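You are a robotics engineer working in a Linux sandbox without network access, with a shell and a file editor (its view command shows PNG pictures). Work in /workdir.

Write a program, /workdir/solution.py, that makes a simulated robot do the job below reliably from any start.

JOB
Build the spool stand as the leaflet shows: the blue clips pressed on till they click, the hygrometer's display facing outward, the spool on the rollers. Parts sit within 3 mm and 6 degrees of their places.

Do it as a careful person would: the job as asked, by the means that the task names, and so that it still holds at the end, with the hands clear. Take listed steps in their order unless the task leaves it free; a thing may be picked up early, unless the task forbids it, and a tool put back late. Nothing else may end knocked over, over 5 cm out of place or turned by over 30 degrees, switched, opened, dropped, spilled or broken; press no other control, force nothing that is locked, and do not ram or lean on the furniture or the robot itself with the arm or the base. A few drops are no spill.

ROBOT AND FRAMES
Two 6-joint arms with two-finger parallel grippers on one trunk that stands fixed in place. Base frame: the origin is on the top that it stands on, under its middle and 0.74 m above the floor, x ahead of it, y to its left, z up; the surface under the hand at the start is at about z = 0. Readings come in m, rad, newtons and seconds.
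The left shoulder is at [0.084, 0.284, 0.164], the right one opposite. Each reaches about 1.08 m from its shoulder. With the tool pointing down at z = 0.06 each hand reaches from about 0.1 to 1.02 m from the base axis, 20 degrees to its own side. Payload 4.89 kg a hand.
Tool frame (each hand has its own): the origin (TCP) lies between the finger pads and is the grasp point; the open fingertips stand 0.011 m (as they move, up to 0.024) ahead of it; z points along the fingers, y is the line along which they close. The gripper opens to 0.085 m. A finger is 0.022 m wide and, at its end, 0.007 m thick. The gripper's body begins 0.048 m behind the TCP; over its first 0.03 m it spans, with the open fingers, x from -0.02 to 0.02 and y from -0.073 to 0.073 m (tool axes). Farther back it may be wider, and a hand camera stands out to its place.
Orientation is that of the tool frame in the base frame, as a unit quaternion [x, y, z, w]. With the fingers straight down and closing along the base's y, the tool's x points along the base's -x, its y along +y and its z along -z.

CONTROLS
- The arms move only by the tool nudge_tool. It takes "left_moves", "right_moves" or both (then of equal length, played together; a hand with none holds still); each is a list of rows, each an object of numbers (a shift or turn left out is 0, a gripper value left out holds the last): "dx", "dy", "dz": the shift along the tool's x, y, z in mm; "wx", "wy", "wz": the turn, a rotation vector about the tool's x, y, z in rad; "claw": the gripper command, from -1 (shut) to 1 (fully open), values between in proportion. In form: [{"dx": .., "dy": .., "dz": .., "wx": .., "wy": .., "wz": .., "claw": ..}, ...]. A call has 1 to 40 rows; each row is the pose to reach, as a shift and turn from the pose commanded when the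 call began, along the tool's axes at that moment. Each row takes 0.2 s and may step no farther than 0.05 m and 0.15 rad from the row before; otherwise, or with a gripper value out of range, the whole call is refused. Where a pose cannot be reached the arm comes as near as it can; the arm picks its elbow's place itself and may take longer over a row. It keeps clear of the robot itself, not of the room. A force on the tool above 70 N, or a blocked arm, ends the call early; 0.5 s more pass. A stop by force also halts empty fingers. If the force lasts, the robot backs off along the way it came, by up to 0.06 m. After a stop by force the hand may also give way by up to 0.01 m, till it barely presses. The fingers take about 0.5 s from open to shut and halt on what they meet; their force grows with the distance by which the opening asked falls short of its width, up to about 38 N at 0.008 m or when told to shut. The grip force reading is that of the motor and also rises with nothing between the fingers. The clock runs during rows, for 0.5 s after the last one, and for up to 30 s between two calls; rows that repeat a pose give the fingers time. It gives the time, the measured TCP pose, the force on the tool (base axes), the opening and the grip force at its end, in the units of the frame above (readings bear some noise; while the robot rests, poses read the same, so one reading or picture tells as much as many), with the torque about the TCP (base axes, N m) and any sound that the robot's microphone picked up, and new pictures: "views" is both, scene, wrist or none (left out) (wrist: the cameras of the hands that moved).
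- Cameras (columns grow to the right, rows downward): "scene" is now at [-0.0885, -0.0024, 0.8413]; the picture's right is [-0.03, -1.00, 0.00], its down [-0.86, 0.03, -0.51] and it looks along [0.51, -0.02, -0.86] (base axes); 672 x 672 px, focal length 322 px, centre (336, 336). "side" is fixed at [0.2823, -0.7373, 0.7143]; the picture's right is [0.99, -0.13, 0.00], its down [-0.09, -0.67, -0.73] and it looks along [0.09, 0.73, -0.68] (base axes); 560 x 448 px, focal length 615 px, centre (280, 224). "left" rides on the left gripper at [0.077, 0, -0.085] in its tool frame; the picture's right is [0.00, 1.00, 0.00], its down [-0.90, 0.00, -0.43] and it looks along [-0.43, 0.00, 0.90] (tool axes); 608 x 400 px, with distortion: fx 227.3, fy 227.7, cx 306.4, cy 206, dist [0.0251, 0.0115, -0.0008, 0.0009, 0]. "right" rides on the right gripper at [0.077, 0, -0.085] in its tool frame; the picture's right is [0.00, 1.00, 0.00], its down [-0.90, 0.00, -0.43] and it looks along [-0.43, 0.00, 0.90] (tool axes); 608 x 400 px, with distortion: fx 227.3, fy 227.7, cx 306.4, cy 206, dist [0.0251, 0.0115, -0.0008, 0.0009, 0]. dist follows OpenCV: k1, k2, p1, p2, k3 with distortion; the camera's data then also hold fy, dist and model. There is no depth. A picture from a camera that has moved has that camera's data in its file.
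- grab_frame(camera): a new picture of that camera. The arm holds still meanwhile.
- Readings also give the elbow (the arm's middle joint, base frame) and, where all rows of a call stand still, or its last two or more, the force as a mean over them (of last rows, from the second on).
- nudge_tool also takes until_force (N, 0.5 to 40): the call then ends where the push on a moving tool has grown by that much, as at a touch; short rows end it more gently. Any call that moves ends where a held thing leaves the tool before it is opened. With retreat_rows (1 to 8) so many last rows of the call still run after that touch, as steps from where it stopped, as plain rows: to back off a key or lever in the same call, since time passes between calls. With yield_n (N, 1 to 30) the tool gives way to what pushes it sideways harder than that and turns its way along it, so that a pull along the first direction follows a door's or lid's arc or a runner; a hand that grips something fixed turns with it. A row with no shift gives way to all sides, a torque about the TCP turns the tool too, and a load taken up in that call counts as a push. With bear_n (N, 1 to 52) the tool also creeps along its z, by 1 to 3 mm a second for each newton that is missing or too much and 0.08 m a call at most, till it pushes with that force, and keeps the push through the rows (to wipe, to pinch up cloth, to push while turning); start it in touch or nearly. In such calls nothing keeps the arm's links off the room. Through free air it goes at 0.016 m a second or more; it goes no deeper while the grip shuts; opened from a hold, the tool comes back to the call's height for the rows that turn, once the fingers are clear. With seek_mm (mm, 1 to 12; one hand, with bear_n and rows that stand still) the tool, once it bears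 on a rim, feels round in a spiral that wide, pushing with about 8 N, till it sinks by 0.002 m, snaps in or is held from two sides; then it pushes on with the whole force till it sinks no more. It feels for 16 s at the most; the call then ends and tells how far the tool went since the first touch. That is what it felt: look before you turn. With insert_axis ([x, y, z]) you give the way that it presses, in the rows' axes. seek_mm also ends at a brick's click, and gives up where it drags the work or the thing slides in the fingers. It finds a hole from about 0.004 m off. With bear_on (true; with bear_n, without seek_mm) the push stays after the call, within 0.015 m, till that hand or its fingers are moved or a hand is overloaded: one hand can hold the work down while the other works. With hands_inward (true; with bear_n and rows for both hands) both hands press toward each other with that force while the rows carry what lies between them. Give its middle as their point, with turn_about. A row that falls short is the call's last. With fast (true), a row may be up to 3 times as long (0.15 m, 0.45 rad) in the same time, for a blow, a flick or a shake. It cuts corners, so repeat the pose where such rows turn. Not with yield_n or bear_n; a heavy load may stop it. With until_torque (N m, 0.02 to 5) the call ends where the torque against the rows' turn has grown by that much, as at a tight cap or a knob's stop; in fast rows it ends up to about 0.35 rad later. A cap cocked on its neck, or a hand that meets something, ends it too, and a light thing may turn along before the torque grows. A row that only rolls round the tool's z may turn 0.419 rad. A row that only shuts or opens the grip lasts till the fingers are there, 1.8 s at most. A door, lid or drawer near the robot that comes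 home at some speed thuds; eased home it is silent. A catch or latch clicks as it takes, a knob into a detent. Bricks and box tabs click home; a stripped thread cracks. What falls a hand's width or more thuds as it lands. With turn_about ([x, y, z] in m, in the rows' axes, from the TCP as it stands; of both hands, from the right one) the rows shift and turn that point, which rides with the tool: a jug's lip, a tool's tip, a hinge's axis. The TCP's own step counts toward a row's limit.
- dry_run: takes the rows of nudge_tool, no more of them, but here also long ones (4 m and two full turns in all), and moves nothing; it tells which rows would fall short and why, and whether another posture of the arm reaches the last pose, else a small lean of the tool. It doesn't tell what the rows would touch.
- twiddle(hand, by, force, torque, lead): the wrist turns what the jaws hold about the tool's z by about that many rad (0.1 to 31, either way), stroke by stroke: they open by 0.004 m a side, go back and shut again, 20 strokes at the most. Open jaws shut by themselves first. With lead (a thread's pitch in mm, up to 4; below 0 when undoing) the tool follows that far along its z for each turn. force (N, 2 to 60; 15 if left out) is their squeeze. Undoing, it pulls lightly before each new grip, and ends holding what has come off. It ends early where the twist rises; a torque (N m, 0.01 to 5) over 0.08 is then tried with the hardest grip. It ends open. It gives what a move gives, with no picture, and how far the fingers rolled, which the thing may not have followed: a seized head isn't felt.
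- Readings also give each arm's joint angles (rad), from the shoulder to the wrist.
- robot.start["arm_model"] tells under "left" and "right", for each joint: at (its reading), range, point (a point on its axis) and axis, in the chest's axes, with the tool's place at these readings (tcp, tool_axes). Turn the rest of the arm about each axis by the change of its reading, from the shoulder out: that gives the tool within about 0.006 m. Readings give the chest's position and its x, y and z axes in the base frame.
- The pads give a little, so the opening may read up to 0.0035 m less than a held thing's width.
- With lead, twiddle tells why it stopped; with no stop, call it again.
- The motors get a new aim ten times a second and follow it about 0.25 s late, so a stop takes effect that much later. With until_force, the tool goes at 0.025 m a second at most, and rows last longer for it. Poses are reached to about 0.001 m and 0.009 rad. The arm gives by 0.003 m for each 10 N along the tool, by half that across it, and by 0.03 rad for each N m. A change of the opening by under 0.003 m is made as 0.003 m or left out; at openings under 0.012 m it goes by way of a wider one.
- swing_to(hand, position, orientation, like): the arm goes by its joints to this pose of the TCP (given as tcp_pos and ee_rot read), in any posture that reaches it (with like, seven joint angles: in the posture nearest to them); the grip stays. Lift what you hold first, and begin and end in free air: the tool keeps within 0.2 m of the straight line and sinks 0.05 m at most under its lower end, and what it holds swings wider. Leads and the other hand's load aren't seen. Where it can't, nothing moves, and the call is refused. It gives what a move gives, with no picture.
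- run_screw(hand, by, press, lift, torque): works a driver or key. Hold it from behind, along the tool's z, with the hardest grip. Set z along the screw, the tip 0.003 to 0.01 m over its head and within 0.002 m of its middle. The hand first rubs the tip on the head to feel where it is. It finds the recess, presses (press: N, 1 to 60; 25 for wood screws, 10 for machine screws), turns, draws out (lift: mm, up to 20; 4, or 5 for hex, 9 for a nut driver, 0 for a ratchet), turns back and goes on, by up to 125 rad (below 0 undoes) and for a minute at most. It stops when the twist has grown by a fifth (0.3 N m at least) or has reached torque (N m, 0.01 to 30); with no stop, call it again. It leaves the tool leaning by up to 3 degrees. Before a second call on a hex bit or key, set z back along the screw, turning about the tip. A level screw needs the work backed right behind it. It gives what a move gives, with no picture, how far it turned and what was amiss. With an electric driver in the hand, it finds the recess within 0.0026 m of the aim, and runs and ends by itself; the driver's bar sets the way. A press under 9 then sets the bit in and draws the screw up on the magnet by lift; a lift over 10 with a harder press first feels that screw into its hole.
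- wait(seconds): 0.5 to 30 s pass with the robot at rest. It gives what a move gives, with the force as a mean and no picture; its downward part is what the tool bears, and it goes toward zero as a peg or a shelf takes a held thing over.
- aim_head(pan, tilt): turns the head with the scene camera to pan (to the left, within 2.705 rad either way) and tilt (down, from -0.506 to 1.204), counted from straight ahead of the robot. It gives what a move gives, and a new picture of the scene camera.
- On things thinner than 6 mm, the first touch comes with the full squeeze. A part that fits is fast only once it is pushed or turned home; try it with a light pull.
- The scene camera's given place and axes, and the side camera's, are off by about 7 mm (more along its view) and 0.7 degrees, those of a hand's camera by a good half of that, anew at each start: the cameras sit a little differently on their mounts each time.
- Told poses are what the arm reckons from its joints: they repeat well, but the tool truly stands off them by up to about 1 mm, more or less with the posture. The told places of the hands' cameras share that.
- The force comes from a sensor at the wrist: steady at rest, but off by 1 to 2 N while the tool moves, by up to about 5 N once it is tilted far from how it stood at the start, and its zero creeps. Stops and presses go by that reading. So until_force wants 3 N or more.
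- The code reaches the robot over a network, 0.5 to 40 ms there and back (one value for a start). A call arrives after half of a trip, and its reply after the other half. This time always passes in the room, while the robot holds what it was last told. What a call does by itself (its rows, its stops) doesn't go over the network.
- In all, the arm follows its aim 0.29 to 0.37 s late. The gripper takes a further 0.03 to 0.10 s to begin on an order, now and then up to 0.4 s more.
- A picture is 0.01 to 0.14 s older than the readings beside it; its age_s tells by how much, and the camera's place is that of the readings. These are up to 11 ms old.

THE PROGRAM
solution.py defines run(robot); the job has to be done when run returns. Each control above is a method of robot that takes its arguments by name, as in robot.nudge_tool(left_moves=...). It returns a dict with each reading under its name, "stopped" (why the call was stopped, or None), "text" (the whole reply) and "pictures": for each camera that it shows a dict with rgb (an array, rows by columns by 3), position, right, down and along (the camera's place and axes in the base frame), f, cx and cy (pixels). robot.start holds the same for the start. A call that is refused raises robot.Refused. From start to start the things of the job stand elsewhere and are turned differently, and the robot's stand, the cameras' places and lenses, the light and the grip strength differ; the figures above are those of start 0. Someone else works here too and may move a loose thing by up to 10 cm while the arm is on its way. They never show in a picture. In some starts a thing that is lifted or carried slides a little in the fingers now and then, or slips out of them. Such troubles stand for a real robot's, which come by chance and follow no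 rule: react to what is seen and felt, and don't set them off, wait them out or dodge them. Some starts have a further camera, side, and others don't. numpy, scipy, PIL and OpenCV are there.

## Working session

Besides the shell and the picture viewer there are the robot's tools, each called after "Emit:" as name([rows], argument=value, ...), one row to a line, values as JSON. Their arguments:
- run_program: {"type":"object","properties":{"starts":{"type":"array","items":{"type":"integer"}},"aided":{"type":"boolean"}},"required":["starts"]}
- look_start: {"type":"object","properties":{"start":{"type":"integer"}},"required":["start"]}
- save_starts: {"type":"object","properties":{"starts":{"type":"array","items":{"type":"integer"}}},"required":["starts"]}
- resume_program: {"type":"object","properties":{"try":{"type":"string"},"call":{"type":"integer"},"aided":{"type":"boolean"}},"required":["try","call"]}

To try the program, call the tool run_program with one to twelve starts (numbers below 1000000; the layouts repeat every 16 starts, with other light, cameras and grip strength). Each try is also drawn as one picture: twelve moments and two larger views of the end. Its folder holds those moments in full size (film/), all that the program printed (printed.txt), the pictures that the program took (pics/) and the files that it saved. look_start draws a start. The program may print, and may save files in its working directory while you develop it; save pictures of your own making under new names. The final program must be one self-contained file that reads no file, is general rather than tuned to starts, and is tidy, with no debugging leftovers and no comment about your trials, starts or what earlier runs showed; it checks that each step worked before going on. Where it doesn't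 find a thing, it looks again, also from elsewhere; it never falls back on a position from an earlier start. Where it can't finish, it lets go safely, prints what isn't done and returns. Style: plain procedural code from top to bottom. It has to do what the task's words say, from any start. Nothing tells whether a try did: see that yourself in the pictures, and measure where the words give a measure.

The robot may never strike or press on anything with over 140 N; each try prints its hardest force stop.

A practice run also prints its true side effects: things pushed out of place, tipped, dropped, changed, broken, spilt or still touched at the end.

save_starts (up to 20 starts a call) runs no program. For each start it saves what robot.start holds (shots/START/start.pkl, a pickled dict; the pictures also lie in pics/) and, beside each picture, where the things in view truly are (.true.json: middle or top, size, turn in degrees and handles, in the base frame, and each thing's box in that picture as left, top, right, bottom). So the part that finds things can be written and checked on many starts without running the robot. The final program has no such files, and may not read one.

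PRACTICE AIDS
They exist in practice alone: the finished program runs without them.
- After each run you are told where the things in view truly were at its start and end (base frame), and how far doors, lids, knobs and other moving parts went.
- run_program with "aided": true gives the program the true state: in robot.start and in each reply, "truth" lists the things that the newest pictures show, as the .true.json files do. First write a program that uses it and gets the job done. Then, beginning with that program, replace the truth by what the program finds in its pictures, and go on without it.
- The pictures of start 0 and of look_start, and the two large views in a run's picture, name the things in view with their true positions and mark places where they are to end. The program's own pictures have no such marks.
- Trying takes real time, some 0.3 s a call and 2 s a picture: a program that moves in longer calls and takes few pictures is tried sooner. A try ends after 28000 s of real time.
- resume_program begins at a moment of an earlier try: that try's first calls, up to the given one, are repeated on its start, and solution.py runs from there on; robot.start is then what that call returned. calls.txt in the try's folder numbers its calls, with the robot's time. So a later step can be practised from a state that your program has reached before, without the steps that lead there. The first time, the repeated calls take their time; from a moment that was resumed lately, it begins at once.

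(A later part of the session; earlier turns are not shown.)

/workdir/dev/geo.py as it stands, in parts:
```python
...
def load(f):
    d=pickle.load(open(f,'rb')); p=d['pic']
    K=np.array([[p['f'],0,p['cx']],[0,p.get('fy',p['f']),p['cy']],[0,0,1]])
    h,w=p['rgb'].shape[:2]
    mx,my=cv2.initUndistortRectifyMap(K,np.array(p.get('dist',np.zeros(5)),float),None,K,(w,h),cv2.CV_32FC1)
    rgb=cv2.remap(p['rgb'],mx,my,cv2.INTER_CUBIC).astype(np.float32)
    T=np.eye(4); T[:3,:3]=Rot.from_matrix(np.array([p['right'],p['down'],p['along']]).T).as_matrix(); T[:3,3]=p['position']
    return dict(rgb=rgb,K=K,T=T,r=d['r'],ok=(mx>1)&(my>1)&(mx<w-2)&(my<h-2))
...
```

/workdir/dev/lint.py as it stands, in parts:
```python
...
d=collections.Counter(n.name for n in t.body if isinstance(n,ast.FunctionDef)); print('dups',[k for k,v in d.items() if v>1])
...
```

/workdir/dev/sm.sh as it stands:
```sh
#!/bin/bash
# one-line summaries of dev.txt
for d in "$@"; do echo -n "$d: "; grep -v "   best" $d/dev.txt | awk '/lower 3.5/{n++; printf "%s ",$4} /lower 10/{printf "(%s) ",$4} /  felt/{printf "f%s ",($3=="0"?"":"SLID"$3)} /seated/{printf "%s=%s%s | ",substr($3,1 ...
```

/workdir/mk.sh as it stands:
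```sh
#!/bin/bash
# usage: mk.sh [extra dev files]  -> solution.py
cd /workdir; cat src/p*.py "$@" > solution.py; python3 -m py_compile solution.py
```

Emit:
run_program(starts=[43,47,50,56], aided=true)

```text
start 43: the program ran to its end; ended at 956 s after 524 calls; force stops 0; side effects: none; picture: runs/037_start43/film.png
truly, at the start (base frame, m): stand base middle [0.249, -0.104, 0.008], turned -19.0 degrees; orange side frame middle [0.425, 0.232, 0.033], turned -90.0 degrees; white roller middle [0.355, 0.271, 0.026], turned -90.0 degrees; orange side frame middle [0.471, 0.232, 0.033], turned -90.0 degrees; white roller middle [0.355, 0.191, 0.026], turned -90.0 degrees; green desiccant pod middle [0.194, 0.071, 0.022], turned 20.0 degrees; black hygrometer middle [0.312, -0.246, 0.019], turned 41.0 degrees; yellow filament eye middle [0.214, -0.385, 0.04], turned -59.0 degrees; small sample spool middle [0.467, -0.334, 0.084], turned -81.0 degrees; blue axle clip middle [0.072, 0.061, 0.006], turned 103.0 degrees; blue axle clip middle [0.447, 0.055, 0.006], turned -13.0 degrees; blue axle clip middle [0.237, 0.159, 0.006], turned -89.0 degrees; blue axle clip middle [0.62, 0.173, 0.006], turned -103.0 degrees; leaflet middle [0.643, -0.077, 0.133], turned -90.0 degrees; spool rest middle [0.467, -0.332, 0.01], turned -81.0 degrees; parts board middle [0.373, 0.232, 0.009], turned -90.0 degrees
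truly, at the end (base frame, m): stand base middle [0.25, -0.104, 0.008], turned -19.0 degrees; orange side frame middle [0.261, -0.072, 0.033], turned 161.0 degrees; white roller middle [0.211, -0.092, 0.048], turned 161.0 degrees; orange side frame middle [0.239, -0.137, 0.033], turned 161.0 degrees; white roller middle [0.288, -0.118, 0.048], turned 161.0 degrees; green desiccant pod middle [0.159, -0.073, 0.028], turned -19.0 degrees; black hygrometer middle [0.326, -0.162, 0.025], turned -19.0 degrees; yellow filament eye middle [0.348, -0.113, 0.04], turned -19.0 degrees; small sample spool middle [0.25, -0.104, 0.116], turned -19.0 degrees; blue axle clip middle [0.223, -0.059, 0.063], turned -19.0 degrees; blue axle clip middle [0.298, -0.085, 0.063], turned -19.0 degrees; blue axle clip middle [0.277, -0.149, 0.063], turned -19.0 degrees; blue axle clip middle [0.201, -0.124, 0.063], turned -19.0 degrees
Trying again: the clip did not click
The spool stand is built.

start 47: the program ran to its end; ended at 931 s after 490 calls; force stops 0; side effects: none; picture: runs/037_start47/film.png
truly, at the start (base frame, m): stand base middle [0.401, -0.032, 0.008], turned -126.0 degrees; orange side frame middle [0.426, 0.313, 0.033], turned -82.0 degrees; white roller middle [0.351, 0.342, 0.026], turned -82.0 degrees; orange side frame middle [0.471, 0.32, 0.033], turned -82.0 degrees; white roller middle [0.363, 0.262, 0.026], turned -82.0 degrees; green desiccant pod middle [0.189, -0.123, 0.022], turned -120.0 degrees; black hygrometer middle [0.222, -0.066, 0.019], turned -14.0 degrees; yellow filament eye middle [0.236, -0.362, 0.04], turned -94.0 degrees; small sample spool middle [0.404, -0.278, 0.084], turned -91.0 degrees; blue axle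 clip middle [0.395, 0.125, 0.006], turned -60.0 degrees; blue axle clip middle [0.195, 0.435, 0.006], turned -102.0 degrees; blue axle clip middle [0.225, 0.126, 0.006], turned 71.0 degrees; blue axle clip middle [0.258, 0.044, 0.006], turned -18.0 degrees; leaflet middle [0.641, 0.01, 0.133], turned -87.0 degrees; spool rest middle [0.404, -0.276, 0.01], turned -91.0 degrees; parts board middle [0.374, 0.306, 0.009], turned -82.0 degrees
truly, at the end (base frame, m): stand base middle [0.401, -0.031, 0.008], turned -126.0 degrees; orange side frame middle [0.429, -0.051, 0.033], turned -126.0 degrees; white roller middle [0.425, 0.001, 0.048], turned -126.0 degrees; orange side frame middle [0.373, -0.011, 0.033], turned -126.0 degrees; white roller middle [0.378, -0.064, 0.048], turned -126.0 degrees; green desiccant pod middle [0.457, 0.047, 0.028], turned -126.0 degrees; black hygrometer middle [0.323, -0.087, 0.025], turned -126.0 degrees; yellow filament eye middle [0.364, -0.123, 0.04], turned 53.0 degrees; small sample spool middle [0.401, -0.031, 0.116], turned -126.0 degrees; blue axle clip middle [0.452, -0.019, 0.063], turned -126.0 degrees; blue axle clip middle [0.397, 0.021, 0.063], turned -126.0 degrees; blue axle clip middle [0.35, -0.044, 0.063], turned 54.0 degrees; blue axle clip middle [0.405, -0.083, 0.063], turned 54.0 degrees
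The spool stand is built.

start 50: the program ran to its end; ended at 969 s after 492 calls; force stops 0; side effects: none; picture: runs/037_start50/film.png
truly, at the start (base frame, m): stand base middle [0.253, -0.057, 0.008], turned 164.0 degrees; orange side frame middle [0.421, 0.152, 0.033], turned -91.0 degrees; white roller middle [0.352, 0.192, 0.026], turned -91.0 degrees; orange side frame middle [0.467, 0.151, 0.033], turned -91.0 degrees; white roller middle [0.35, 0.112, 0.026], turned -91.0 degrees; green desiccant pod middle [0.317, -0.217, 0.022], turned -108.0 degrees; black hygrometer middle [0.153, -0.18, 0.019], turned 58.0 degrees; yellow filament eye middle [0.244, -0.388, 0.04], turned -108.0 degrees; small sample spool middle [0.422, -0.35, 0.084], turned -98.0 degrees; blue axle clip middle [0.093, 0.054, 0.006], turned 114.0 degrees; blue axle clip middle [0.424, 0.288, 0.006], turned -142.0 degrees; blue axle clip middle [0.195, 0.261, 0.006], turned -54.0 degrees; blue axle clip middle [0.19, 0.081, 0.006], turned 33.0 degrees; leaflet middle [0.617, 0.005, 0.133], turned -88.0 degrees; parts board middle [0.369, 0.153, 0.009], turned -91.0 degrees; spool rest middle [0.422, -0.348, 0.01], turned -98.0 degrees
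truly, at the end (base frame, m): stand base middle [0.253, -0.057, 0.008], turned 164.0 degrees; orange side frame middle [0.244, -0.09, 0.033], turned 164.0 degrees; white roller middle [0.292, -0.067, 0.048], turned 164.0 degrees; orange side frame middle [0.262, -0.024, 0.033], turned 164.0 degrees; white roller middle [0.214, -0.046, 0.048], turned 164.0 degrees; green desiccant pod middle [0.345, -0.083, 0.028], turned -16.0 degrees; black hygrometer middle [0.173, -0.004, 0.025], turned 164.0 degrees; yellow filament eye middle [0.154, -0.055, 0.04], turned -15.0 degrees; small sample spool middle [0.253, -0.058, 0.116], turned -16.0 degrees; blue axle clip middle [0.282, -0.101, 0.063], turned -16.0 degrees; blue axle clip middle [0.301, -0.035, 0.063], turned -16.0 degrees; blue axle clip middle [0.224, -0.014, 0.063], turned -15.0 degrees; blue axle clip middle [0.205, -0.079, 0.063], turned -16.0 degrees
The spool stand is built.

start 56: the program ran to its end; ended at 1390 s after 700 calls; force stops 0; side effects: none; picture: runs/037_start56/film.png
truly, at the start (base frame, m): stand base middle [0.361, -0.083, 0.008], turned -147.0 degrees; orange side frame middle [0.388, 0.213, 0.033], turned -91.0 degrees; white roller middle [0.318, 0.253, 0.026], turned -91.0 degrees; orange side frame middle [0.434, 0.212, 0.033], turned -91.0 degrees; white roller middle [0.317, 0.173, 0.026], turned -91.0 degrees; green desiccant pod middle [0.262, -0.309, 0.022], turned -153.0 degrees; black hygrometer middle [0.424, -0.437, 0.019], turned 9.0 degrees; yellow filament eye middle [0.234, -0.46, 0.04], turned -69.0 degrees; small sample spool middle [0.446, -0.315, 0.084], turned -79.0 degrees; blue axle clip middle [0.513, 0.146, 0.006], turned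 16.0 degrees; blue axle clip middle [0.139, 0.142, 0.006], turned 117.0 degrees; blue axle clip middle [0.282, 0.368, 0.006], turned -111.0 degrees; blue axle clip middle [0.148, -0.03, 0.006], turned -38.0 degrees; spool rest middle [0.445, -0.313, 0.01], turned -79.0 degrees; leaflet middle [0.639, -0.099, 0.133], turned -91.0 degrees; parts board middle [0.336, 0.214, 0.009], turned -91.0 degrees
truly, at the end (base frame, m): stand base middle [0.361, -0.083, 0.008], turned -147.0 degrees; orange side frame middle [0.379, -0.112, 0.033], turned -147.0 degrees; white roller middle [0.395, -0.062, 0.048], turned -147.0 degrees; orange side frame middle [0.342, -0.055, 0.033], turned -147.0 degrees; white roller middle [0.327, -0.105, 0.048], turned -147.0 degrees; green desiccant pod middle [0.441, -0.031, 0.028], turned -147.0 degrees; black hygrometer middle [0.268, -0.107, 0.025], turned -147.0 degrees; yellow filament eye middle [0.293, -0.155, 0.04], turned 33.0 degrees; small sample spool middle [0.361, -0.084, 0.116], turned 33.0 degrees; blue axle clip middle [0.413, -0.09, 0.063], turned 33.0 degrees; blue axle clip middle [0.308, -0.076, 0.063], turned 33.0 degrees; blue axle clip middle [0.376, -0.033, 0.063], turned 33.0 degrees; blue axle clip middle [0.345, -0.133, 0.063], turned 33.0 degrees; guide rest middle [0.234, -0.46, 0.007], turned -69.0 degrees
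Trying again: the frame left the fingers
Trying again: the frame left the fingers
Trying again: the frame left the fingers
Trying again: the frame left the fingers
The spool stand is built.
```

```bash
cd /workdir; bash dev/sm.sh runs/037_*; echo; grep -v "   best" runs/037_start43/dev.txt | grep -B14 -A14 "did not click" | cut -c1-140; echo == 56;  grep -v "   best" runs/037_start56/dev.txt | grep -E "TROUBLE|REPLY|detour|inspect frame|picked|plan frame" | head -40 | cut -c1-150
```

```text
runs/037_start43: 0.4 fram=0.91 | 9.0 9.6 f 8.7 (8.2) 9.8 9.5 9.1 -0.3 fram=0.89 | -0.4 roll=0.78 | -0.2 roll=0.8 | 5.6 7.1 f 1.8 clip=0.91 | p0.7 | 1.9 clip=0.83 | p0.7 | 5.5 6.9 f 5.7 5.4 5.6 5.5 6.4 1.5 clip=0.9 | p0.7 | D -0.0 0.8 clip=0.77 | p-0.8 | 
   T@376 clip did not click 0.77; clip=0.29NO | 1.2 clip=0.83 | p0.5 | -0.6 pod=0.84 | 8.4 (-0.6) hygr=0.83 | 0.4 eye=0.88 | 0.2 spoo=0.91 | 
runs/037_start47: -0.2 fram=0.94 | 18.1 18.5 fSLID8.5 -0.0 fram=0.93 | -0.1 roll=0.78 | -0.2 roll=0.81 | 2.4 clip=0.88 | p1.3 | 5.1 (4.8) 5.9 f 4.9 (4.6) 4.4 (0.6) clip=0.88 | p0.7 | 4.4 (4.2) 5.3 f 0.1 clip=0.85 | p0.8 | D 0.1 0.8 clip=0.78 | p0.5 | 7.7 (None) pod=0.9 | 2.1 hygr=0.85 | 11.5 11.8 fSLID1.8 9.5 9.8 f 9.9 9.7 8.7 (None) eye=0.87 | -0.0 spoo=0.91 | 
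runs/037_start50: 9.0 9.8 f 8.6 (-0.2) fram=0.95 | -0.2 fram=0.94 | -0.1 roll=0.78 | -0.3 roll=0.79 | 5.7 7.2 f 6.0 6.2 6.8 6.5 6.3 6.1 7.1 5.5 6.8 1.9 clip=0.92 | p0.4 | 6.3 7.2 f 6.9 6.9 6.6 6.6 6.3 5.3 2.0 clip=0.86 | p0.7 | 5.4 6.3 f 5.0 (1.1) clip=0.91 | p0.8 | 1.5 clip=0.9 | p0.7 | -0.5 pod=0.83 | -0.1 hygr=0.78 | 9.1 9.9 f 9.1 9.2 -0.0 eye=0.9 | 0.4 spoo=0.91 | 
runs/037_start56: 
   T@98 frame left the fingers 0.92; 
   T@131 frame left the fingers 0.93; 9.9 10.3 f 0.4 fram=0.91 | 
   T@194 frame left the fingers 0.93; D 
   T@228 frame left the fingers 0.93; D 0.6 D 1.2 9.9 10.9 f 1.0 fram=0.88 | -0.2 roll=0.86 | 0.0 roll=0.79 | 5.2 (0.9) clip=0.92 | p0.7 | D -0.3 5.1 (1.2) clip=0.86 | p1.0 | 5.6 6.7 f 5.8 1.4 clip=0.82 | p0.9 | D 0.1 4.6 (1.3) clip=0.85 | p0.7 | 0.2 pod=0.77 | 5.2 (5.2) 14.8 fSLID4.8 9.1 10.2 f 9.1 9.3 9.3 9.8 10.2 9.6 0.1 hygr=0.73 | 11.9 12.1 fSLID2.1 9.1 9.9 f 9.8 9.8 9.5 8.7 -0.2 eye=0.91 | -0.5 spoo=0.89 | 

327   refit clip [ 622.8  172.3    5.7 -102.9   -0.    90. ] 0.9 err [ 0.3 -0.1 -0.3] y-103.0 t90
329   refit clip [ 622.7  172.3    5.9 -102.6   -0.    90. ] 0.88 err [ 0.1 -0.2 -0.1] y-103.0 t90
331   picked gap 18.5
335   lower 3.5 -0.0 [0.3 0.1]
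343 inspect clip [ 382.9   17.9    5.8 -134.7    0.    90. ] err [ 0.1 -0.2 -0.2] y-135.0 t90
343 plan clip ('left', 0, 68, 22, 45)
347   refit clip [ 382.8   18.     5.8 -134.9    0.    90. ] 0.82 err [-0.  -0.1 -0.2] y-135.0 t90
349   refit clip [ 382.4   18.4    5.7 -135.4    0.    90. ] 0.85 err [-0.4  0.3 -0.3] y-135.0 t90
351   picked gap 22.0
356   in hand [-0.2  0.1 -0.1] [-0. -0.  0.] 0.48 err [0.5 4.7 0.2] y-19.0 t1
356   refit base [ 249.4 -103.1    0.   -18.8    0.     0. ] 0.93 err [ 0.4  0.9 -0.3] y-19.0 t0
358   lower 3.5 0.8 [-0.1  0.5]
361   seated clip True 0.77 err [ 0.6  4.6 -0.4] y-19.0 t0
365   lower 4 -0.8 [ 0.  -0.1]
376 TROUBLE the clip did not click 0.77
382 inspect clip [ 199.6 -126.6   59.5  -20.7    0.     0. ] err [-0.4  0.4 -0.9] y-19.0 t0
382   seated clip False 0.29 err [ 0.6  4.6 -0.4] y-19.0 t0
382 plan clip ('left', 0, 10, 22, 0)
385   refit clip [ 199.5 -126.5   59.5  -20.1    0.     0. ] 0.7 err [-0.5  0.5 -0.9] y-19.0 t0
387   refit clip [ 199.5 -126.7   59.6  -19.     0.     0. ] 0.86 err [-0.5  0.3 -0.8] y-19.0 t0
389   picked gap 22.0
392   in hand [-0.2  0.1 -0.1] [-0.   0.1 -0. ] 0.74 err [-1.  -0.2  0.2] y-19.0 t0
392   refit base [ 249.6 -104.1    0.   -18.8    0.     0. ] 0.92 err [-0.4 -0.1 -0.3] y-19.0 t0
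394   lower 3.5 1.2 [-0.5 -0.5]
397   seated clip True 0.83 err [-0.2  0.6 -1.4] y-19.0 t0
401   lower 4 0.5 [ 0.1 -0.2]
406   REPLY snap None
407   pressed
413 inspect pod [ 193.7   71.2   -0.  -160.    -0.     0. ] err [-0.3  0.2 -0. ] y20.0 t0
== 56
91 inspect frame [387.4 213.    5.7 -90.9   0.    0. ] err [-0.6 -0.  -0.3] y-91.0 t0
91 plan frame ('left', 0, 1, 8, 0)
98   REPLY None stopped in row 6 (left hand): the held thing left the tool; the commanded pose is now the measured one
98 TROUBLE the frame left the fingers 0.92
116 inspect frame [387.1 212.8   6.1  89.2  -0.   -0. ] err [ 0.1 -0.2  0.1] y-91.0 t0
122 inspect frame [387.2 212.9   5.9  89.3  -0.    0. ] err [ 0.2 -0.1 -0.1] y-91.0 t0
122 plan frame ('left', 0, 1, 8, 0)
131   REPLY None stopped in row 7 (left hand): the held thing left the tool; the commanded pose is now the measured one
131 TROUBLE the frame left the fingers 0.93
149 inspect frame [387.2 213.3   5.9  89.2  -0.    0. ] err [ 0.2  0.3 -0.1] y-91.0 t0
155 inspect frame [387.1 213.2   6.   89.2  -0.   -0. ] err [0.1 0.2 0. ] y-91.0 t0
155 plan frame ('right', 0, 4, 8, 0)
165   picked gap 7.9
187 inspect frame [432.8 212.1   5.9 -90.8   0.    0. ] err [-0.2  0.1 -0.1] y-91.0 t0
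187 plan frame ('left', 0, 1, 8, 0)
194   REPLY None stopped in row 8 (left hand): the held thing left the tool; the commanded pose is now the measured one
194 TROUBLE the frame left the fingers 0.93
213 inspect frame [408.4 229.8  18.1  58.4  -0.   90. ] err [-0.6 -0.4  0.1] y-122.0 t90
219 inspect frame [408.3 229.9  18.2  58.4  -0.   90. ] err [-0.7 -0.3  0.2] y-122.0 t90
219 plan frame None
219 detour ('left', 0, 47, 38.5, '[380.9 440.9   4.  135.    0.   90. ]')
228   REPLY None stopped in row 7 (left hand): the held thing left the tool; the commanded pose is now the measured one
228 TROUBLE the frame left the fingers 0.93
246 inspect frame [404.7 231.9  18.   58.7  -0.   90. ] err [-0.2  0.9  0. ] y-122.0 t90
252 inspect frame [404.7 231.7  18.1  58.7  -0.   90. ] err [-0.3  0.7  0.1] y-122.0 t90
252 plan frame None
252 detour ('left', 0, 47, 38.5, '[380.9 440.9   4.  135.    0.   90. ]')
259   picked gap 38.0
271 inspect frame [379.8 441.7   4.  135.   -0.   90. ] err [-0.1 -0.2 -0. ] y-45.0 t90
271 plan frame None
271 detour ('left', 0, 127, 54, '[400. 433.  58. -90. -90.   0.]')
278   picked gap 54.0
291 inspect frame [399.1 433.5  58.  -26.2 -90.  -64.1] err [-0.7 -0.5  0. ] y180.0 t90
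291 plan frame ('left', 0, 43, 8, 45)
299   picked gap 7.9
326   picked gap 19.6
347   picked gap 20.0
368   picked gap 22.0
386   REPLY snap None
393 detour ('left', 0, 4, 22, '[180.    2.6   5.8   0.    0.   90. ]')
```

```bash
cd /workdir && for s in 43 47 50 56; do echo == $s; grep -v "   best" runs/037_start$s/dev.txt | awk '/plan clip/{c=1} /plan pod/{c=0} c' | grep -E "in hand|plan clip \(|refit base|lower 3.5" | awk '/plan/{printf "\n%s %s lean %s ", $1,$4,$8} /in hand/{ $1="";$2="";$3=""; printf "%s", $0} /refit base/{ sub(/.*err/,"B"); printf " %s\n     ", $0} /lower/{ $1="";$2="";$3=""; printf "%s",$0}' | cut -c1-260; echo; done
```

```text
== 43

202 ('left', lean 45)    [-0. -0. -0.] [-0. 0. 0.] 0.85 err [-0.4 0.9 0.1] y-19.0 t0 B [-0.   0.9 -0.3] y-19.0 t0
        5.6 [ 0.4 -0. ]   7.1 [ 0. -0.1]   1.8 [-0.5 0.3]
239 ('left', lean 38)    [0.3 0.2 0.2] [-0. -0. 0.] 0.76 err [-0.1 0.3 0.4] y-19.0 t0 B [-0.2  0.5 -0.3] y-19.0 t0
        1.9 [0.2 0.1]
271 ('right', lean 30)    [-0.2 0. -0.1] [ 0. -0. -0.] 0.63 err [0.4 0.6 0.3] y-19.0 t1 B [-0.6  0.4 -0.3] y-19.0 t0
        5.5 [0.6 0.2]   6.9 [ 0.2 -0.2]   5.7 [0.1 0. ]   5.4 [ 0.4 -0.1]   5.6 [ 0.2 -0.1]   5.5 [ 0.5 -0.2]   6.4 [0.2 0.3]   1.5 [-0. -0.1]   -0.0 [0.3 0.1]
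343 ('left', lean 45)    [-0.2 0.1 -0.1] [-0. -0. 0.] 0.48 err [0.5 4.7 0.2] y-19.0 t1 B [ 0.4  0.9 -0.3] y-19.0 t0
        0.8 [-0.1 0.5]
382 ('left', lean 0)    [-0.2 0.1 -0.1] [-0. 0.1 -0. ] 0.74 err [-1. -0.2 0.2] y-19.0 t0 B [-0.4 -0.1 -0.3] y-19.0 t0
        1.2 [-0.5 -0.5]

== 47

183 ('left', lean 38)    [ 2.8 -0.1 0.9] [-0. -0. 0.] 0.62 err [0.1 0.8 1.4] y54.0 t1 B [ 0.3 -0.  -0.3] y-126.0 t0
        2.4 [0.4 0.1]
215 ('right', lean 45)    [-0.2 -0. -0.2] [-0. 0. 0.] 0.73 err [ 0.8 0.2 -1.2] y-126.0 t0 B [ 0.3  0.8 -0.3] y-126.0 t0
        5.1 [ 0.6 -0.4]   5.9 [-0.6 0.3]   4.9 [-0.2 0.4]   4.4 [ 0.5 -0.3]
259 ('right', lean 52)    [2.1 0. 0.5] [-0. 0. 0.] 0.65 err [-0.6 0.8 -1.6] y54.0 t0 B [ 0.6 -0.3 -0.3] y-126.0 t0
        4.4 [-0.1 0.4]   5.3 [0.6 0.5]   0.1 [ 0.3 -0. ]   0.1 [0.3 0.4]
337 ('right', lean 45)    [-0.1 0. -0.2] [ 0. 0. -0.] 0.86 err [-0.1 -0.5 0. ] y-126.0 t1 B [ 0.2 -0.3 -0.3] y-126.0 t0
        0.8 [-0.5 -0.1]

== 50

189 ('left', lean 30)    [0.6 0. 0.4] [ 0. -0. -0.] 0.82 err [-1.4 -0.2 0.4] y-16.0 t0 B [-0.1  0.  -0.3] y164.0 t0
        5.7 [-0.3 0.3]   7.2 [0.4 0.3]   6.0 [-0.3 0.5]   6.2 [-0.6 -0.5]   6.8 [0.3 0.2]   6.5 [0. 0.5]   6.3 [-0.6 0.4]   6.1 [-0.4 0.4]   7.1 [0.7 0.9]   5.5 [ 0.2 -0.1]   6.8 [ 0.2 -0.1]   1.9 [ 0.4 -0.1]
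244 ('left', lean 45)    [1. 0. 0.7] [ 0. -0. -0.] 0.56 err [-0.8 0.1 1.1] y-16.0 t0 B [ 0.1  0.2 -0.3] y164.0 t0
        6.3 [-0.1 0.1]   7.2 [0.2 0.3]   6.9 [0.5 0.1]   6.9 [0.6 0. ]   6.6 [ 0.4 -0. ]   6.6 [0.4 0.1]   6.3 [0.7 0. ]   5.3 [-0.2 0.3]   2.0 [-0.5 0.1]
295 ('right', lean 30)    [ 0.1 -0. 0.1] [ 0. 0. -0.] 0.68 err [ 0.9 -0.1 -0. ] y-16.0 t0 B [-0.6 -0.5 -0.3] y164.0 t0
        5.4 [-0.3 0.5]   6.3 [0. 0.7]   5.0 [-0.2 0.2]
339 ('right', lean 45)    [-0.3 0. -0.2] [ 0. 0.1 -0. ] 0.84 err [ 0.5 0.4 -0.2] y-16.0 t0 B [-0.7 -0.2 -0.3] y164.0 t0
        1.5 [0.3 0. ]

== 56

361 ('left', lean 45)    [ 0.4 -0.1 0.3] [ 0. 0. -0.] 0.62 err [ 1.2 -0.8 0.2] y33.0 t0 B [-1.   0.7 -0.3] y-147.0 t0
        5.2 [ 0.1 -0.2]   -0.3 [ 0.2 -0.1]
413 ('left', lean 45)    [-0. -0.2 -0. ] [ 0. 0.1 -0. ] 0.7 err [ 0.7 -1.1 -0. ] y33.0 t1 B [-1.   0.5 -0.3] y-147.0 t0
        5.1 [-0. -0.2]
444 ('left', lean 45)    [ 0.1 -0.1 0. ] [ 0. 0.1 -0. ] 0.6 err [ 1.1 -0.3 -0.6] y33.0 t0 B [-0.9  0.8 -0.3] y-147.0 t0
        5.6 [0.2 0. ]   6.7 [ 0.2 -0.1]   5.8 [-0.1 -0.1]   1.4 [0.4 0.4]   0.1 [0.2 1.1]
513 ('left', lean 45)    [ 0.5 -0. 0.4] [ 0. 0. -0.] 0.7 err [ 1.1 -0.8 -0.1] y33.0 t1 B [-0.9  0.4 -0.3] y-147.0 t0
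        4.6 [0. 1.]
```

```bash
cd /workdir && ./mk.sh && python3 dev/lint.py; rm -rf src_038; cp -r src src_038; wc -l solution.py; cat > dev/chk.py <<'EOF'
# usage: chk.py < pasted 'truly, at the end' lines ; checks places relative to the base
import re,sys,numpy as np
SE={'frame':[(0,34,33),(0,-34,33)],'roller':[(40,0,48),(-40,0,48)],'clip':[(x,y,62.7) for x in(40,-40) for y in (34,-34)],'pod':[(-96,0,28)],'hygrometer':[(91,-30,25)],'filament eye':[(96,24,40)],'sample spool':[(0,0,116.5)]}
for line in sys.stdin:
    it=[(n.split(': ')[-1].strip('; '),1000*np.array(eval(p)),float(a)) for n,p,a in re.findall(r'([^;\[\]]+?) middle (\[.*?\]), turned (-?[\d.]+)',line)]
    if not it: continue
    b=[t for t in it if 'stand base' in t[0]][0]; c,s=np.cos(np.radians(b[2])),np.sin(np.radians(b[2])); out=[]
    for k,seats in SE.items():
        P=[t for t in it if k in t[0]]
        for q in seats:
            w=np.array([b[1][0]+c*q[0]-s*q[1],b[1][1]+s*q[0]+c*q[1],q[2]]); t=min(P,key=lambda t:np.linalg.norm(t[1]-w))
            m=360 if k=='hygrometer' else 180; out.append((np.linalg.norm(t[1]-w),abs((t[2]-b[2]+m/2)%m-m/2),k))
    print(line[:8],'worst %.1f mm (%s), %.0f deg'%(max(out)[0],max(out)[2],max(o[1] for o in out)))
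EOF
ls runs/037_start43; grep -c truly runs/037_start43/*.txt
```

```text
unused def run
undefined set()
dups []
1744 lines; longest 135 over140 0
[]
1744 solution.py
calls.txt
dev.txt
film
film.png
log.pkl
pics
printed.txt
solution.py
runs/037_start43/calls.txt:0
runs/037_start43/dev.txt:0
runs/037_start43/printed.txt:0
```

Emit:
run_program(starts=[53,54,55,57,58,59])

```text
start 53: the program ran to its end; ended at 1006 s after 532 calls; force stops 0; side effects: none; picture: runs/038_start53/film.png
truly, at the start (base frame, m): stand base middle [0.401, -0.092, 0.008], turned -142.0 degrees; orange side frame middle [0.417, 0.205, 0.033], turned -90.0 degrees; white roller middle [0.347, 0.244, 0.026], turned -90.0 degrees; orange side frame middle [0.463, 0.205, 0.033], turned -90.0 degrees; white roller middle [0.347, 0.164, 0.026], turned -90.0 degrees; green desiccant pod middle [0.21, -0.132, 0.022], turned 119.0 degrees; black hygrometer middle [0.301, -0.401, 0.019], turned -80.0 degrees; yellow filament eye middle [0.179, -0.321, 0.04], turned -111.0 degrees; small sample spool middle [0.393, -0.325, 0.084], turned -69.0 degrees; blue axle clip middle [0.497, 0.185, 0.006], turned -27.0 degrees; blue axle clip middle [0.166, 0.13, 0.006], turned 54.0 degrees; blue axle clip middle [0.254, 0.35, 0.006], turned -90.0 degrees; blue axle clip middle [0.073, 0.245, 0.006], turned -150.0 degrees; leaflet middle [0.663, -0.084, 0.133], turned -90.0 degrees; spool rest middle [0.392, -0.323, 0.01], turned -69.0 degrees; parts board middle [0.365, 0.205, 0.009], turned -90.0 degrees
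truly, at the end (base frame, m): stand base middle [0.401, -0.091, 0.008], turned -143.0 degrees; orange side frame middle [0.422, -0.118, 0.033], turned -143.0 degrees; white roller middle [0.434, -0.067, 0.048], turned -143.0 degrees; orange side frame middle [0.381, -0.064, 0.033], turned -143.0 degrees; white roller middle [0.369, -0.115, 0.048], turned -143.0 degrees; green desiccant pod middle [0.478, -0.033, 0.028], turned -143.0 degrees; black hygrometer middle [0.31, -0.123, 0.025], turned -143.0 degrees; yellow filament eye middle [0.34, -0.168, 0.04], turned -142.0 degrees; small sample spool middle [0.401, -0.091, 0.116], turned 37.0 degrees; blue axle clip middle [0.39, -0.142, 0.063], turned 37.0 degrees; blue axle clip middle [0.454, -0.094, 0.063], turned 37.0 degrees; blue axle clip middle [0.413, -0.04, 0.063], turned 37.0 degrees; blue axle clip middle [0.349, -0.089, 0.063], turned 37.0 degrees
The spool stand is built.

start 54: the program ran to its end; ended at 960 s after 521 calls; force stops 0; side effects: none; picture: runs/038_start54/film.png
truly, at the start (base frame, m): stand base middle [0.389, -0.082, 0.008], turned -179.0 degrees; orange side frame middle [0.407, 0.12, 0.033], turned -90.0 degrees; white roller middle [0.337, 0.159, 0.026], turned -90.0 degrees; orange side frame middle [0.453, 0.12, 0.033], turned -90.0 degrees; white roller middle [0.337, 0.079, 0.026], turned -90.0 degrees; green desiccant pod middle [0.167, -0.306, 0.022], turned 91.0 degrees; black hygrometer middle [0.389, -0.205, 0.019], turned -172.0 degrees; yellow filament eye middle [0.277, -0.498, 0.04], turned -91.0 degrees; small sample spool middle [0.337, -0.354, 0.084], turned -80.0 degrees; blue axle clip middle [0.5, 0.031, 0.006], turned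 -129.0 degrees; blue axle clip middle [0.13, 0.187, 0.006], turned 43.0 degrees; blue axle clip middle [0.13, 0.283, 0.006], turned -25.0 degrees; blue axle clip middle [0.629, 0.118, 0.006], turned -171.0 degrees; leaflet middle [0.644, -0.131, 0.133], turned -85.0 degrees; parts board middle [0.355, 0.12, 0.009], turned -90.0 degrees; spool rest middle [0.337, -0.352, 0.01], turned -80.0 degrees
truly, at the end (base frame, m): stand base middle [0.39, -0.082, 0.008], turned -179.0 degrees; orange side frame middle [0.39, -0.116, 0.033], turned -179.0 degrees; white roller middle [0.43, -0.081, 0.048], turned -179.0 degrees; orange side frame middle [0.389, -0.048, 0.033], turned -179.0 degrees; white roller middle [0.349, -0.082, 0.048], turned -179.0 degrees; green desiccant pod middle [0.486, -0.08, 0.028], turned 1.0 degrees; black hygrometer middle [0.298, -0.053, 0.025], turned -179.0 degrees; yellow filament eye middle [0.294, -0.107, 0.04], turned 1.0 degrees; small sample spool middle [0.389, -0.083, 0.116], turned 1.0 degrees; blue axle clip middle [0.35, -0.117, 0.063], turned -180.0 degrees; blue axle clip middle [0.349, -0.048, 0.063], turned 1.0 degrees; blue axle clip middle [0.429, -0.047, 0.063], turned 1.0 degrees; blue axle clip middle [0.43, -0.115, 0.063], turned -179.0 degrees; guide rest middle [0.277, -0.498, 0.007], turned -91.0 degrees
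Trying again: the clip has slid in the fingers
The spool stand is built.

start 55: the program ran to its end; ended at 1224 s after 674 calls; force stops 0; side effects: none; picture: runs/038_start55/film.png
truly, at the start (base frame, m): stand base middle [0.337, -0.044, 0.008], turned -166.0 degrees; orange side frame middle [0.416, 0.226, 0.033], turned -95.0 degrees; white roller middle [0.35, 0.272, 0.026], turned -95.0 degrees; orange side frame middle [0.462, 0.222, 0.033], turned -95.0 degrees; white roller middle [0.342, 0.192, 0.026], turned -95.0 degrees; green desiccant pod middle [0.162, -0.248, 0.022], turned 128.0 degrees; black hygrometer middle [0.476, -0.3, 0.019], turned -124.0 degrees; yellow filament eye middle [0.239, -0.436, 0.04], turned -105.0 degrees; small sample spool middle [0.367, -0.287, 0.084], turned -116.0 degrees; blue axle clip middle [0.324, 0.085, 0.006], turned 141.0 degrees; blue axle clip middle [0.164, 0.013, 0.006], turned 38.0 degrees; blue axle clip middle [0.181, -0.125, 0.006], turned 81.0 degrees; blue axle clip middle [0.475, -0.188, 0.006], turned -89.0 degrees; leaflet middle [0.646, -0.089, 0.133], turned -94.0 degrees; spool rest middle [0.368, -0.285, 0.01], turned -116.0 degrees; parts board middle [0.364, 0.231, 0.009], turned -95.0 degrees
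truly, at the end (base frame, m): stand base middle [0.376, -0.131, 0.008], turned -167.0 degrees; orange side frame middle [0.384, -0.164, 0.033], turned -167.0 degrees; white roller middle [0.415, -0.122, 0.048], turned -167.0 degrees; orange side frame middle [0.368, -0.098, 0.033], turned -167.0 degrees; white roller middle [0.336, -0.14, 0.048], turned -167.0 degrees; green desiccant pod middle [0.469, -0.109, 0.028], turned -167.0 degrees; black hygrometer middle [0.28, -0.122, 0.025], turned -167.0 degrees; yellow filament eye middle [0.288, -0.176, 0.04], turned 13.0 degrees; small sample spool middle [0.376, -0.131, 0.116], turned -167.0 degrees; blue axle clip middle [0.423, -0.155, 0.063], turned 13.0 degrees; blue axle clip middle [0.329, -0.107, 0.063], turned 13.0 degrees; blue axle clip middle [0.407, -0.089, 0.063], turned -167.0 degrees; blue axle clip middle [0.345, -0.173, 0.063], turned -167.0 degrees
Trying again: the frame left the fingers
Trying again: the clip left the fingers
Trying again: the clip left the fingers
The spool stand is built.

start 57: the program ran to its end; ended at 990 s after 525 calls; force stops 0; side effects: none; picture: runs/038_start57/film.png
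truly, at the start (base frame, m): stand base middle [0.38, -0.045, 0.008], turned 146.0 degrees; orange side frame middle [0.417, 0.205, 0.033], turned -90.0 degrees; white roller middle [0.347, 0.244, 0.026], turned -90.0 degrees; orange side frame middle [0.463, 0.205, 0.033], turned -90.0 degrees; white roller middle [0.347, 0.164, 0.026], turned -90.0 degrees; green desiccant pod middle [0.178, -0.18, 0.022], turned -53.0 degrees; black hygrometer middle [0.348, -0.294, 0.019], turned -32.0 degrees; yellow filament eye middle [0.23, -0.381, 0.04], turned -54.0 degrees; small sample spool middle [0.451, -0.315, 0.084], turned -106.0 degrees; blue axle clip middle [0.594, 0.094, 0.006], turned 128.0 degrees; blue axle clip middle [0.13, 0.198, 0.006], turned 74.0 degrees; blue axle clip middle [0.098, 0.026, 0.006], turned 65.0 degrees; blue axle clip middle [0.179, -0.03, 0.006], turned 58.0 degrees; leaflet middle [0.642, -0.18, 0.133], turned -87.0 degrees; spool rest middle [0.452, -0.314, 0.01], turned -106.0 degrees; parts board middle [0.365, 0.205, 0.009], turned -90.0 degrees
truly, at the end (base frame, m): stand base middle [0.381, -0.045, 0.008], turned 146.0 degrees; orange side frame middle [0.362, -0.073, 0.033], turned -34.0 degrees; white roller middle [0.415, -0.067, 0.048], turned -34.0 degrees; orange side frame middle [0.4, -0.017, 0.033], turned -34.0 degrees; white roller middle [0.348, -0.022, 0.048], turned -34.0 degrees; green desiccant pod middle [0.46, -0.098, 0.028], turned -34.0 degrees; black hygrometer middle [0.323, 0.031, 0.025], turned 146.0 degrees; yellow filament eye middle [0.288, -0.011, 0.04], turned -35.0 degrees; small sample spool middle [0.381, -0.044, 0.116], turned -34.0 degrees; blue axle clip middle [0.433, -0.039,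 0.063], turned -34.0 degrees; blue axle clip middle [0.367, 0.006, 0.063], turned -34.0 degrees; blue axle clip middle [0.395, -0.095, 0.063], turned -34.0 degrees; blue axle clip middle [0.329, -0.051, 0.063], turned -34.0 degrees
The spool stand is built.

start 58: the program ran to its end; ended at 891 s after 503 calls; force stops 0; side effects: none; picture: runs/038_start58/film.png
truly, at the start (base frame, m): stand base middle [0.27, -0.11, 0.008], turned -168.0 degrees; orange side frame middle [0.389, 0.245, 0.033], turned -94.0 degrees; white roller middle [0.321, 0.289, 0.026], turned -94.0 degrees; orange side frame middle [0.435, 0.242, 0.033], turned -94.0 degrees; white roller middle [0.316, 0.209, 0.026], turned -94.0 degrees; green desiccant pod middle [0.204, -0.243, 0.022], turned 44.0 degrees; black hygrometer middle [0.2, -0.365, 0.019], turned 161.0 degrees; yellow filament eye middle [0.319, -0.325, 0.04], turned -61.0 degrees; small sample spool middle [0.429, -0.281, 0.084], turned -111.0 degrees; blue axle clip middle [0.283, 0.083, 0.006], turned 156.0 degrees; blue axle clip middle [0.349, 0.078, 0.006], turned 96.0 degrees; blue axle clip middle [0.196, 0.027, 0.006], turned 66.0 degrees; blue axle clip middle [0.471, 0.102, 0.006], turned 125.0 degrees; leaflet middle [0.643, 0.002, 0.133], turned -89.0 degrees; parts board middle [0.337, 0.249, 0.009], turned -94.0 degrees; spool rest middle [0.429, -0.279, 0.01], turned -111.0 degrees
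truly, at the end (base frame, m): stand base middle [0.27, -0.11, 0.008], turned -168.0 degrees; orange side frame middle [0.277, -0.143, 0.033], turned -168.0 degrees; white roller middle [0.31, -0.102, 0.048], turned -168.0 degrees; orange side frame middle [0.263, -0.077, 0.033], turned -168.0 degrees; white roller middle [0.23, -0.118, 0.048], turned 12.0 degrees; green desiccant pod middle [0.364, -0.09, 0.028], turned 12.0 degrees; black hygrometer middle [0.174, -0.1, 0.025], turned -168.0 degrees; yellow filament eye middle [0.181, -0.153, 0.04], turned 12.0 degrees; small sample spool middle [0.27, -0.11, 0.116], turned 12.0 degrees; blue axle clip middle [0.224, -0.085, 0.063], turned 12.0 degrees; blue axle clip middle [0.316, -0.135, 0.063], turned 12.0 degrees; blue axle clip middle [0.238, -0.152, 0.063], turned 12.0 degrees; blue axle clip middle [0.302, -0.068, 0.063], turned 12.0 degrees
Trying again: the clip left the fingers
Trying again: the eye left the fingers
The spool stand is built.

start 59: the program ran to its end; ended at 5033 s after 3144 calls; force stops 0; side effects: ss spool on the floor; picture: runs/038_start59/film.png
truly, at the start (base frame, m): stand base middle [0.249, -0.104, 0.008], turned -19.0 degrees; orange side frame middle [0.425, 0.232, 0.033], turned -90.0 degrees; white roller middle [0.355, 0.271, 0.026], turned -90.0 degrees; orange side frame middle [0.471, 0.232, 0.033], turned -90.0 degrees; white roller middle [0.355, 0.191, 0.026], turned -90.0 degrees; green desiccant pod middle [0.194, 0.071, 0.022], turned 20.0 degrees; black hygrometer middle [0.312, -0.246, 0.019], turned 41.0 degrees; yellow filament eye middle [0.214, -0.385, 0.04], turned -59.0 degrees; small sample spool middle [0.467,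 -0.334, 0.084], turned -81.0 degrees; blue axle clip middle [0.072, 0.061, 0.006], turned 103.0 degrees; blue axle clip middle [0.447, 0.055, 0.006], turned -13.0 degrees; blue axle clip middle [0.237, 0.159, 0.006], turned -89.0 degrees; blue axle clip middle [0.62, 0.173, 0.006], turned -103.0 degrees; leaflet middle [0.643, -0.077, 0.133], turned -90.0 degrees; spool rest middle [0.467, -0.332, 0.01], turned -81.0 degrees; parts board middle [0.373, 0.232, 0.009], turned -90.0 degrees
truly, at the end (base frame, m): stand base middle [0.249, -0.104, 0.008], turned -19.0 degrees; orange side frame middle [0.26, -0.072, 0.033], turned 161.0 degrees; white roller middle [0.21, -0.092, 0.048], turned -19.0 degrees; orange side frame middle [0.237, -0.136, 0.033], turned 161.0 degrees; white roller middle [0.287, -0.117, 0.048], turned -19.0 degrees; green desiccant pod middle [0.158, -0.073, 0.028], turned -19.0 degrees; black hygrometer middle [0.325, -0.162, 0.025], turned -19.0 degrees; yellow filament eye middle [0.347, -0.113, 0.04], turned -20.0 degrees; small sample spool middle [-4.066, -1.821, -0.67], turned 158.0 degrees; blue axle clip middle [0.222, -0.059, 0.063], turned -19.0 degrees; blue axle clip middle [0.297, -0.085, 0.063], turned -19.0 degrees; blue axle clip middle [0.275, -0.149, 0.063], turned -19.0 degrees; blue axle clip middle [0.2, -0.123, 0.063], turned 161.0 degrees
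Trying again: the roller left the fingers
Trying again: the spool has slid in the fingers
Trying again: the spool has slid in the fingers
Trying again: the spool does not go into its place
Trying again: the spool left the fingers
Trying again: the spool cannot be found
Trying again: the spool cannot be found
Trying again: the spool cannot be found
Trying again: the spool cannot be found
Trying again: the spool cannot be found
Trying again: the spool cannot be found
Trying again: the spool cannot be found
Trying again: the spool cannot be found
Trying again: the spool cannot be found
Trying again: the spool cannot be found
Trying again: the spool cannot be found
Trying again: the spool cannot be found
Trying again: the spool cannot be found
Trying again: the spool cannot be found
Trying again: the spool cannot be found
Trying again: the spool cannot be found
Not done: spool
```

```bash
cd /workdir; grep -n "left the tool" runs/038_start59/calls.txt | cut -c1-200; head -3 runs/038_start59/calls.txt | cut -c1-250; ls runs/038_start59/pics | grep png | awk -F_ '$1>470 && $1<700' | tr '\n' ' '; grep -n -i "moved\|someone" runs/038_start55/calls.txt | head
```

```text
1 0.1 s dry_run
2 5.7 s nudge_tool
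3 5.7 s dry_run
473_left.png 481_right.png 484_right.png 488_right.png 490_right.png 495_right.png 502_right.png 506_right.png 509_right.png 512_right.png 519_right.png 521_right.png 526_right.png 536_right.png 539_right.png 542_right.png 545_right.png 547_right.png 552_right.png 562_right.png 566_right.png 569_right.png 576_right.png 624_right.png 633_right.png 
```

```bash
cd /workdir && sed -n 500,636p runs/038_start59/calls.txt | awk '{printf "%s:%s%s ",$1,int($2),substr($4,1,1)}'; python3 - <<'EOF'
import cv2,json,numpy as np
ims=[]
for n in (519,521,526,536,539,542,545,547,552,562,566,569,576,624,633):
    f=f'runs/038_start59/pics/{n}_right'; im=cv2.imread(f+'.png')[::-1,::-1].copy(); j=json.load(open(f+'.json'))
    cv2.putText(im,f"{n} {np.round(j['position'],3)}",(5,25),0,0.7,(0,255,255),2); ims.append(cv2.resize(im,(456,300),interpolation=cv2.INTER_AREA))
ims.append(ims[0]*0)
cv2.imwrite('pics/a.png',np.vstack([np.hstack(ims[i:i+4]) for i in range(0,16,4)]))
EOF
```

```text
500:931n 501:931g 502:933n 503:938n 504:940n 505:943n 506:947n 507:950n 508:951n 509:952d 510:954n 511:954g 512:954d 513:958n 514:958g 515:959d 516:962n 517:962g 518:964n 519:967n 520:970n 521:973n 522:973d 523:974n 524:974g 525:976n 526:980n 527:982n 528:985n 529:988n 530:990n 531:993n 532:995n 533:997n 534:999n 535:1001n 536:1003n 537:1005n 538:1007n 539:1009n 540:1011n 541:1013n 542:1016n 543:1019n 544:1021n 545:1024n 546:1026n 547:1028n 548:1030n 549:1032n 550:1034n 551:1037n 552:1039n 553:1041n 554:1043n 555:1045n 556:1047n 557:1050n 558:1052n 559:1055n 560:1058n 561:1060n 562:1063n 563:1065n 564:1068n 565:1071n 566:1074n 567:1075n 568:1076d 569:1077n 570:1077g 571:1079n 572:1083n 573:1086n 574:1089n 575:1092n 576:1094n 577:1094d 578:1096n 579:1096g 580:1098n 581:1102n 582:1104n 583:1108n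 584:1110n 585:1112n 586:1114n 587:1116n 588:1118n 589:1120n 590:1122n 591:1124n 592:1126n 593:1128n 594:1130n 595:1132n 596:1134n 597:1136n 598:1139n 599:1141n 600:1143n 601:1145n 602:1147n 603:1149n 604:1151n 605:1153n 606:1155n 607:1157n 608:1160n 609:1162n 610:1164n 611:1166n 612:1168n 613:1170n 614:1172n 615:1174n 616:1176n 617:1178n 618:1181n 619:1182n 620:1184n 621:1187n 622:1189n 623:1191n 624:1193n 625:1195n 626:1197n 627:1199n 628:1201n 629:1203n 630:1206n 631:1207n 632:1209n 633:1212n 634:1214n 635:1216n 636:1218n 
```

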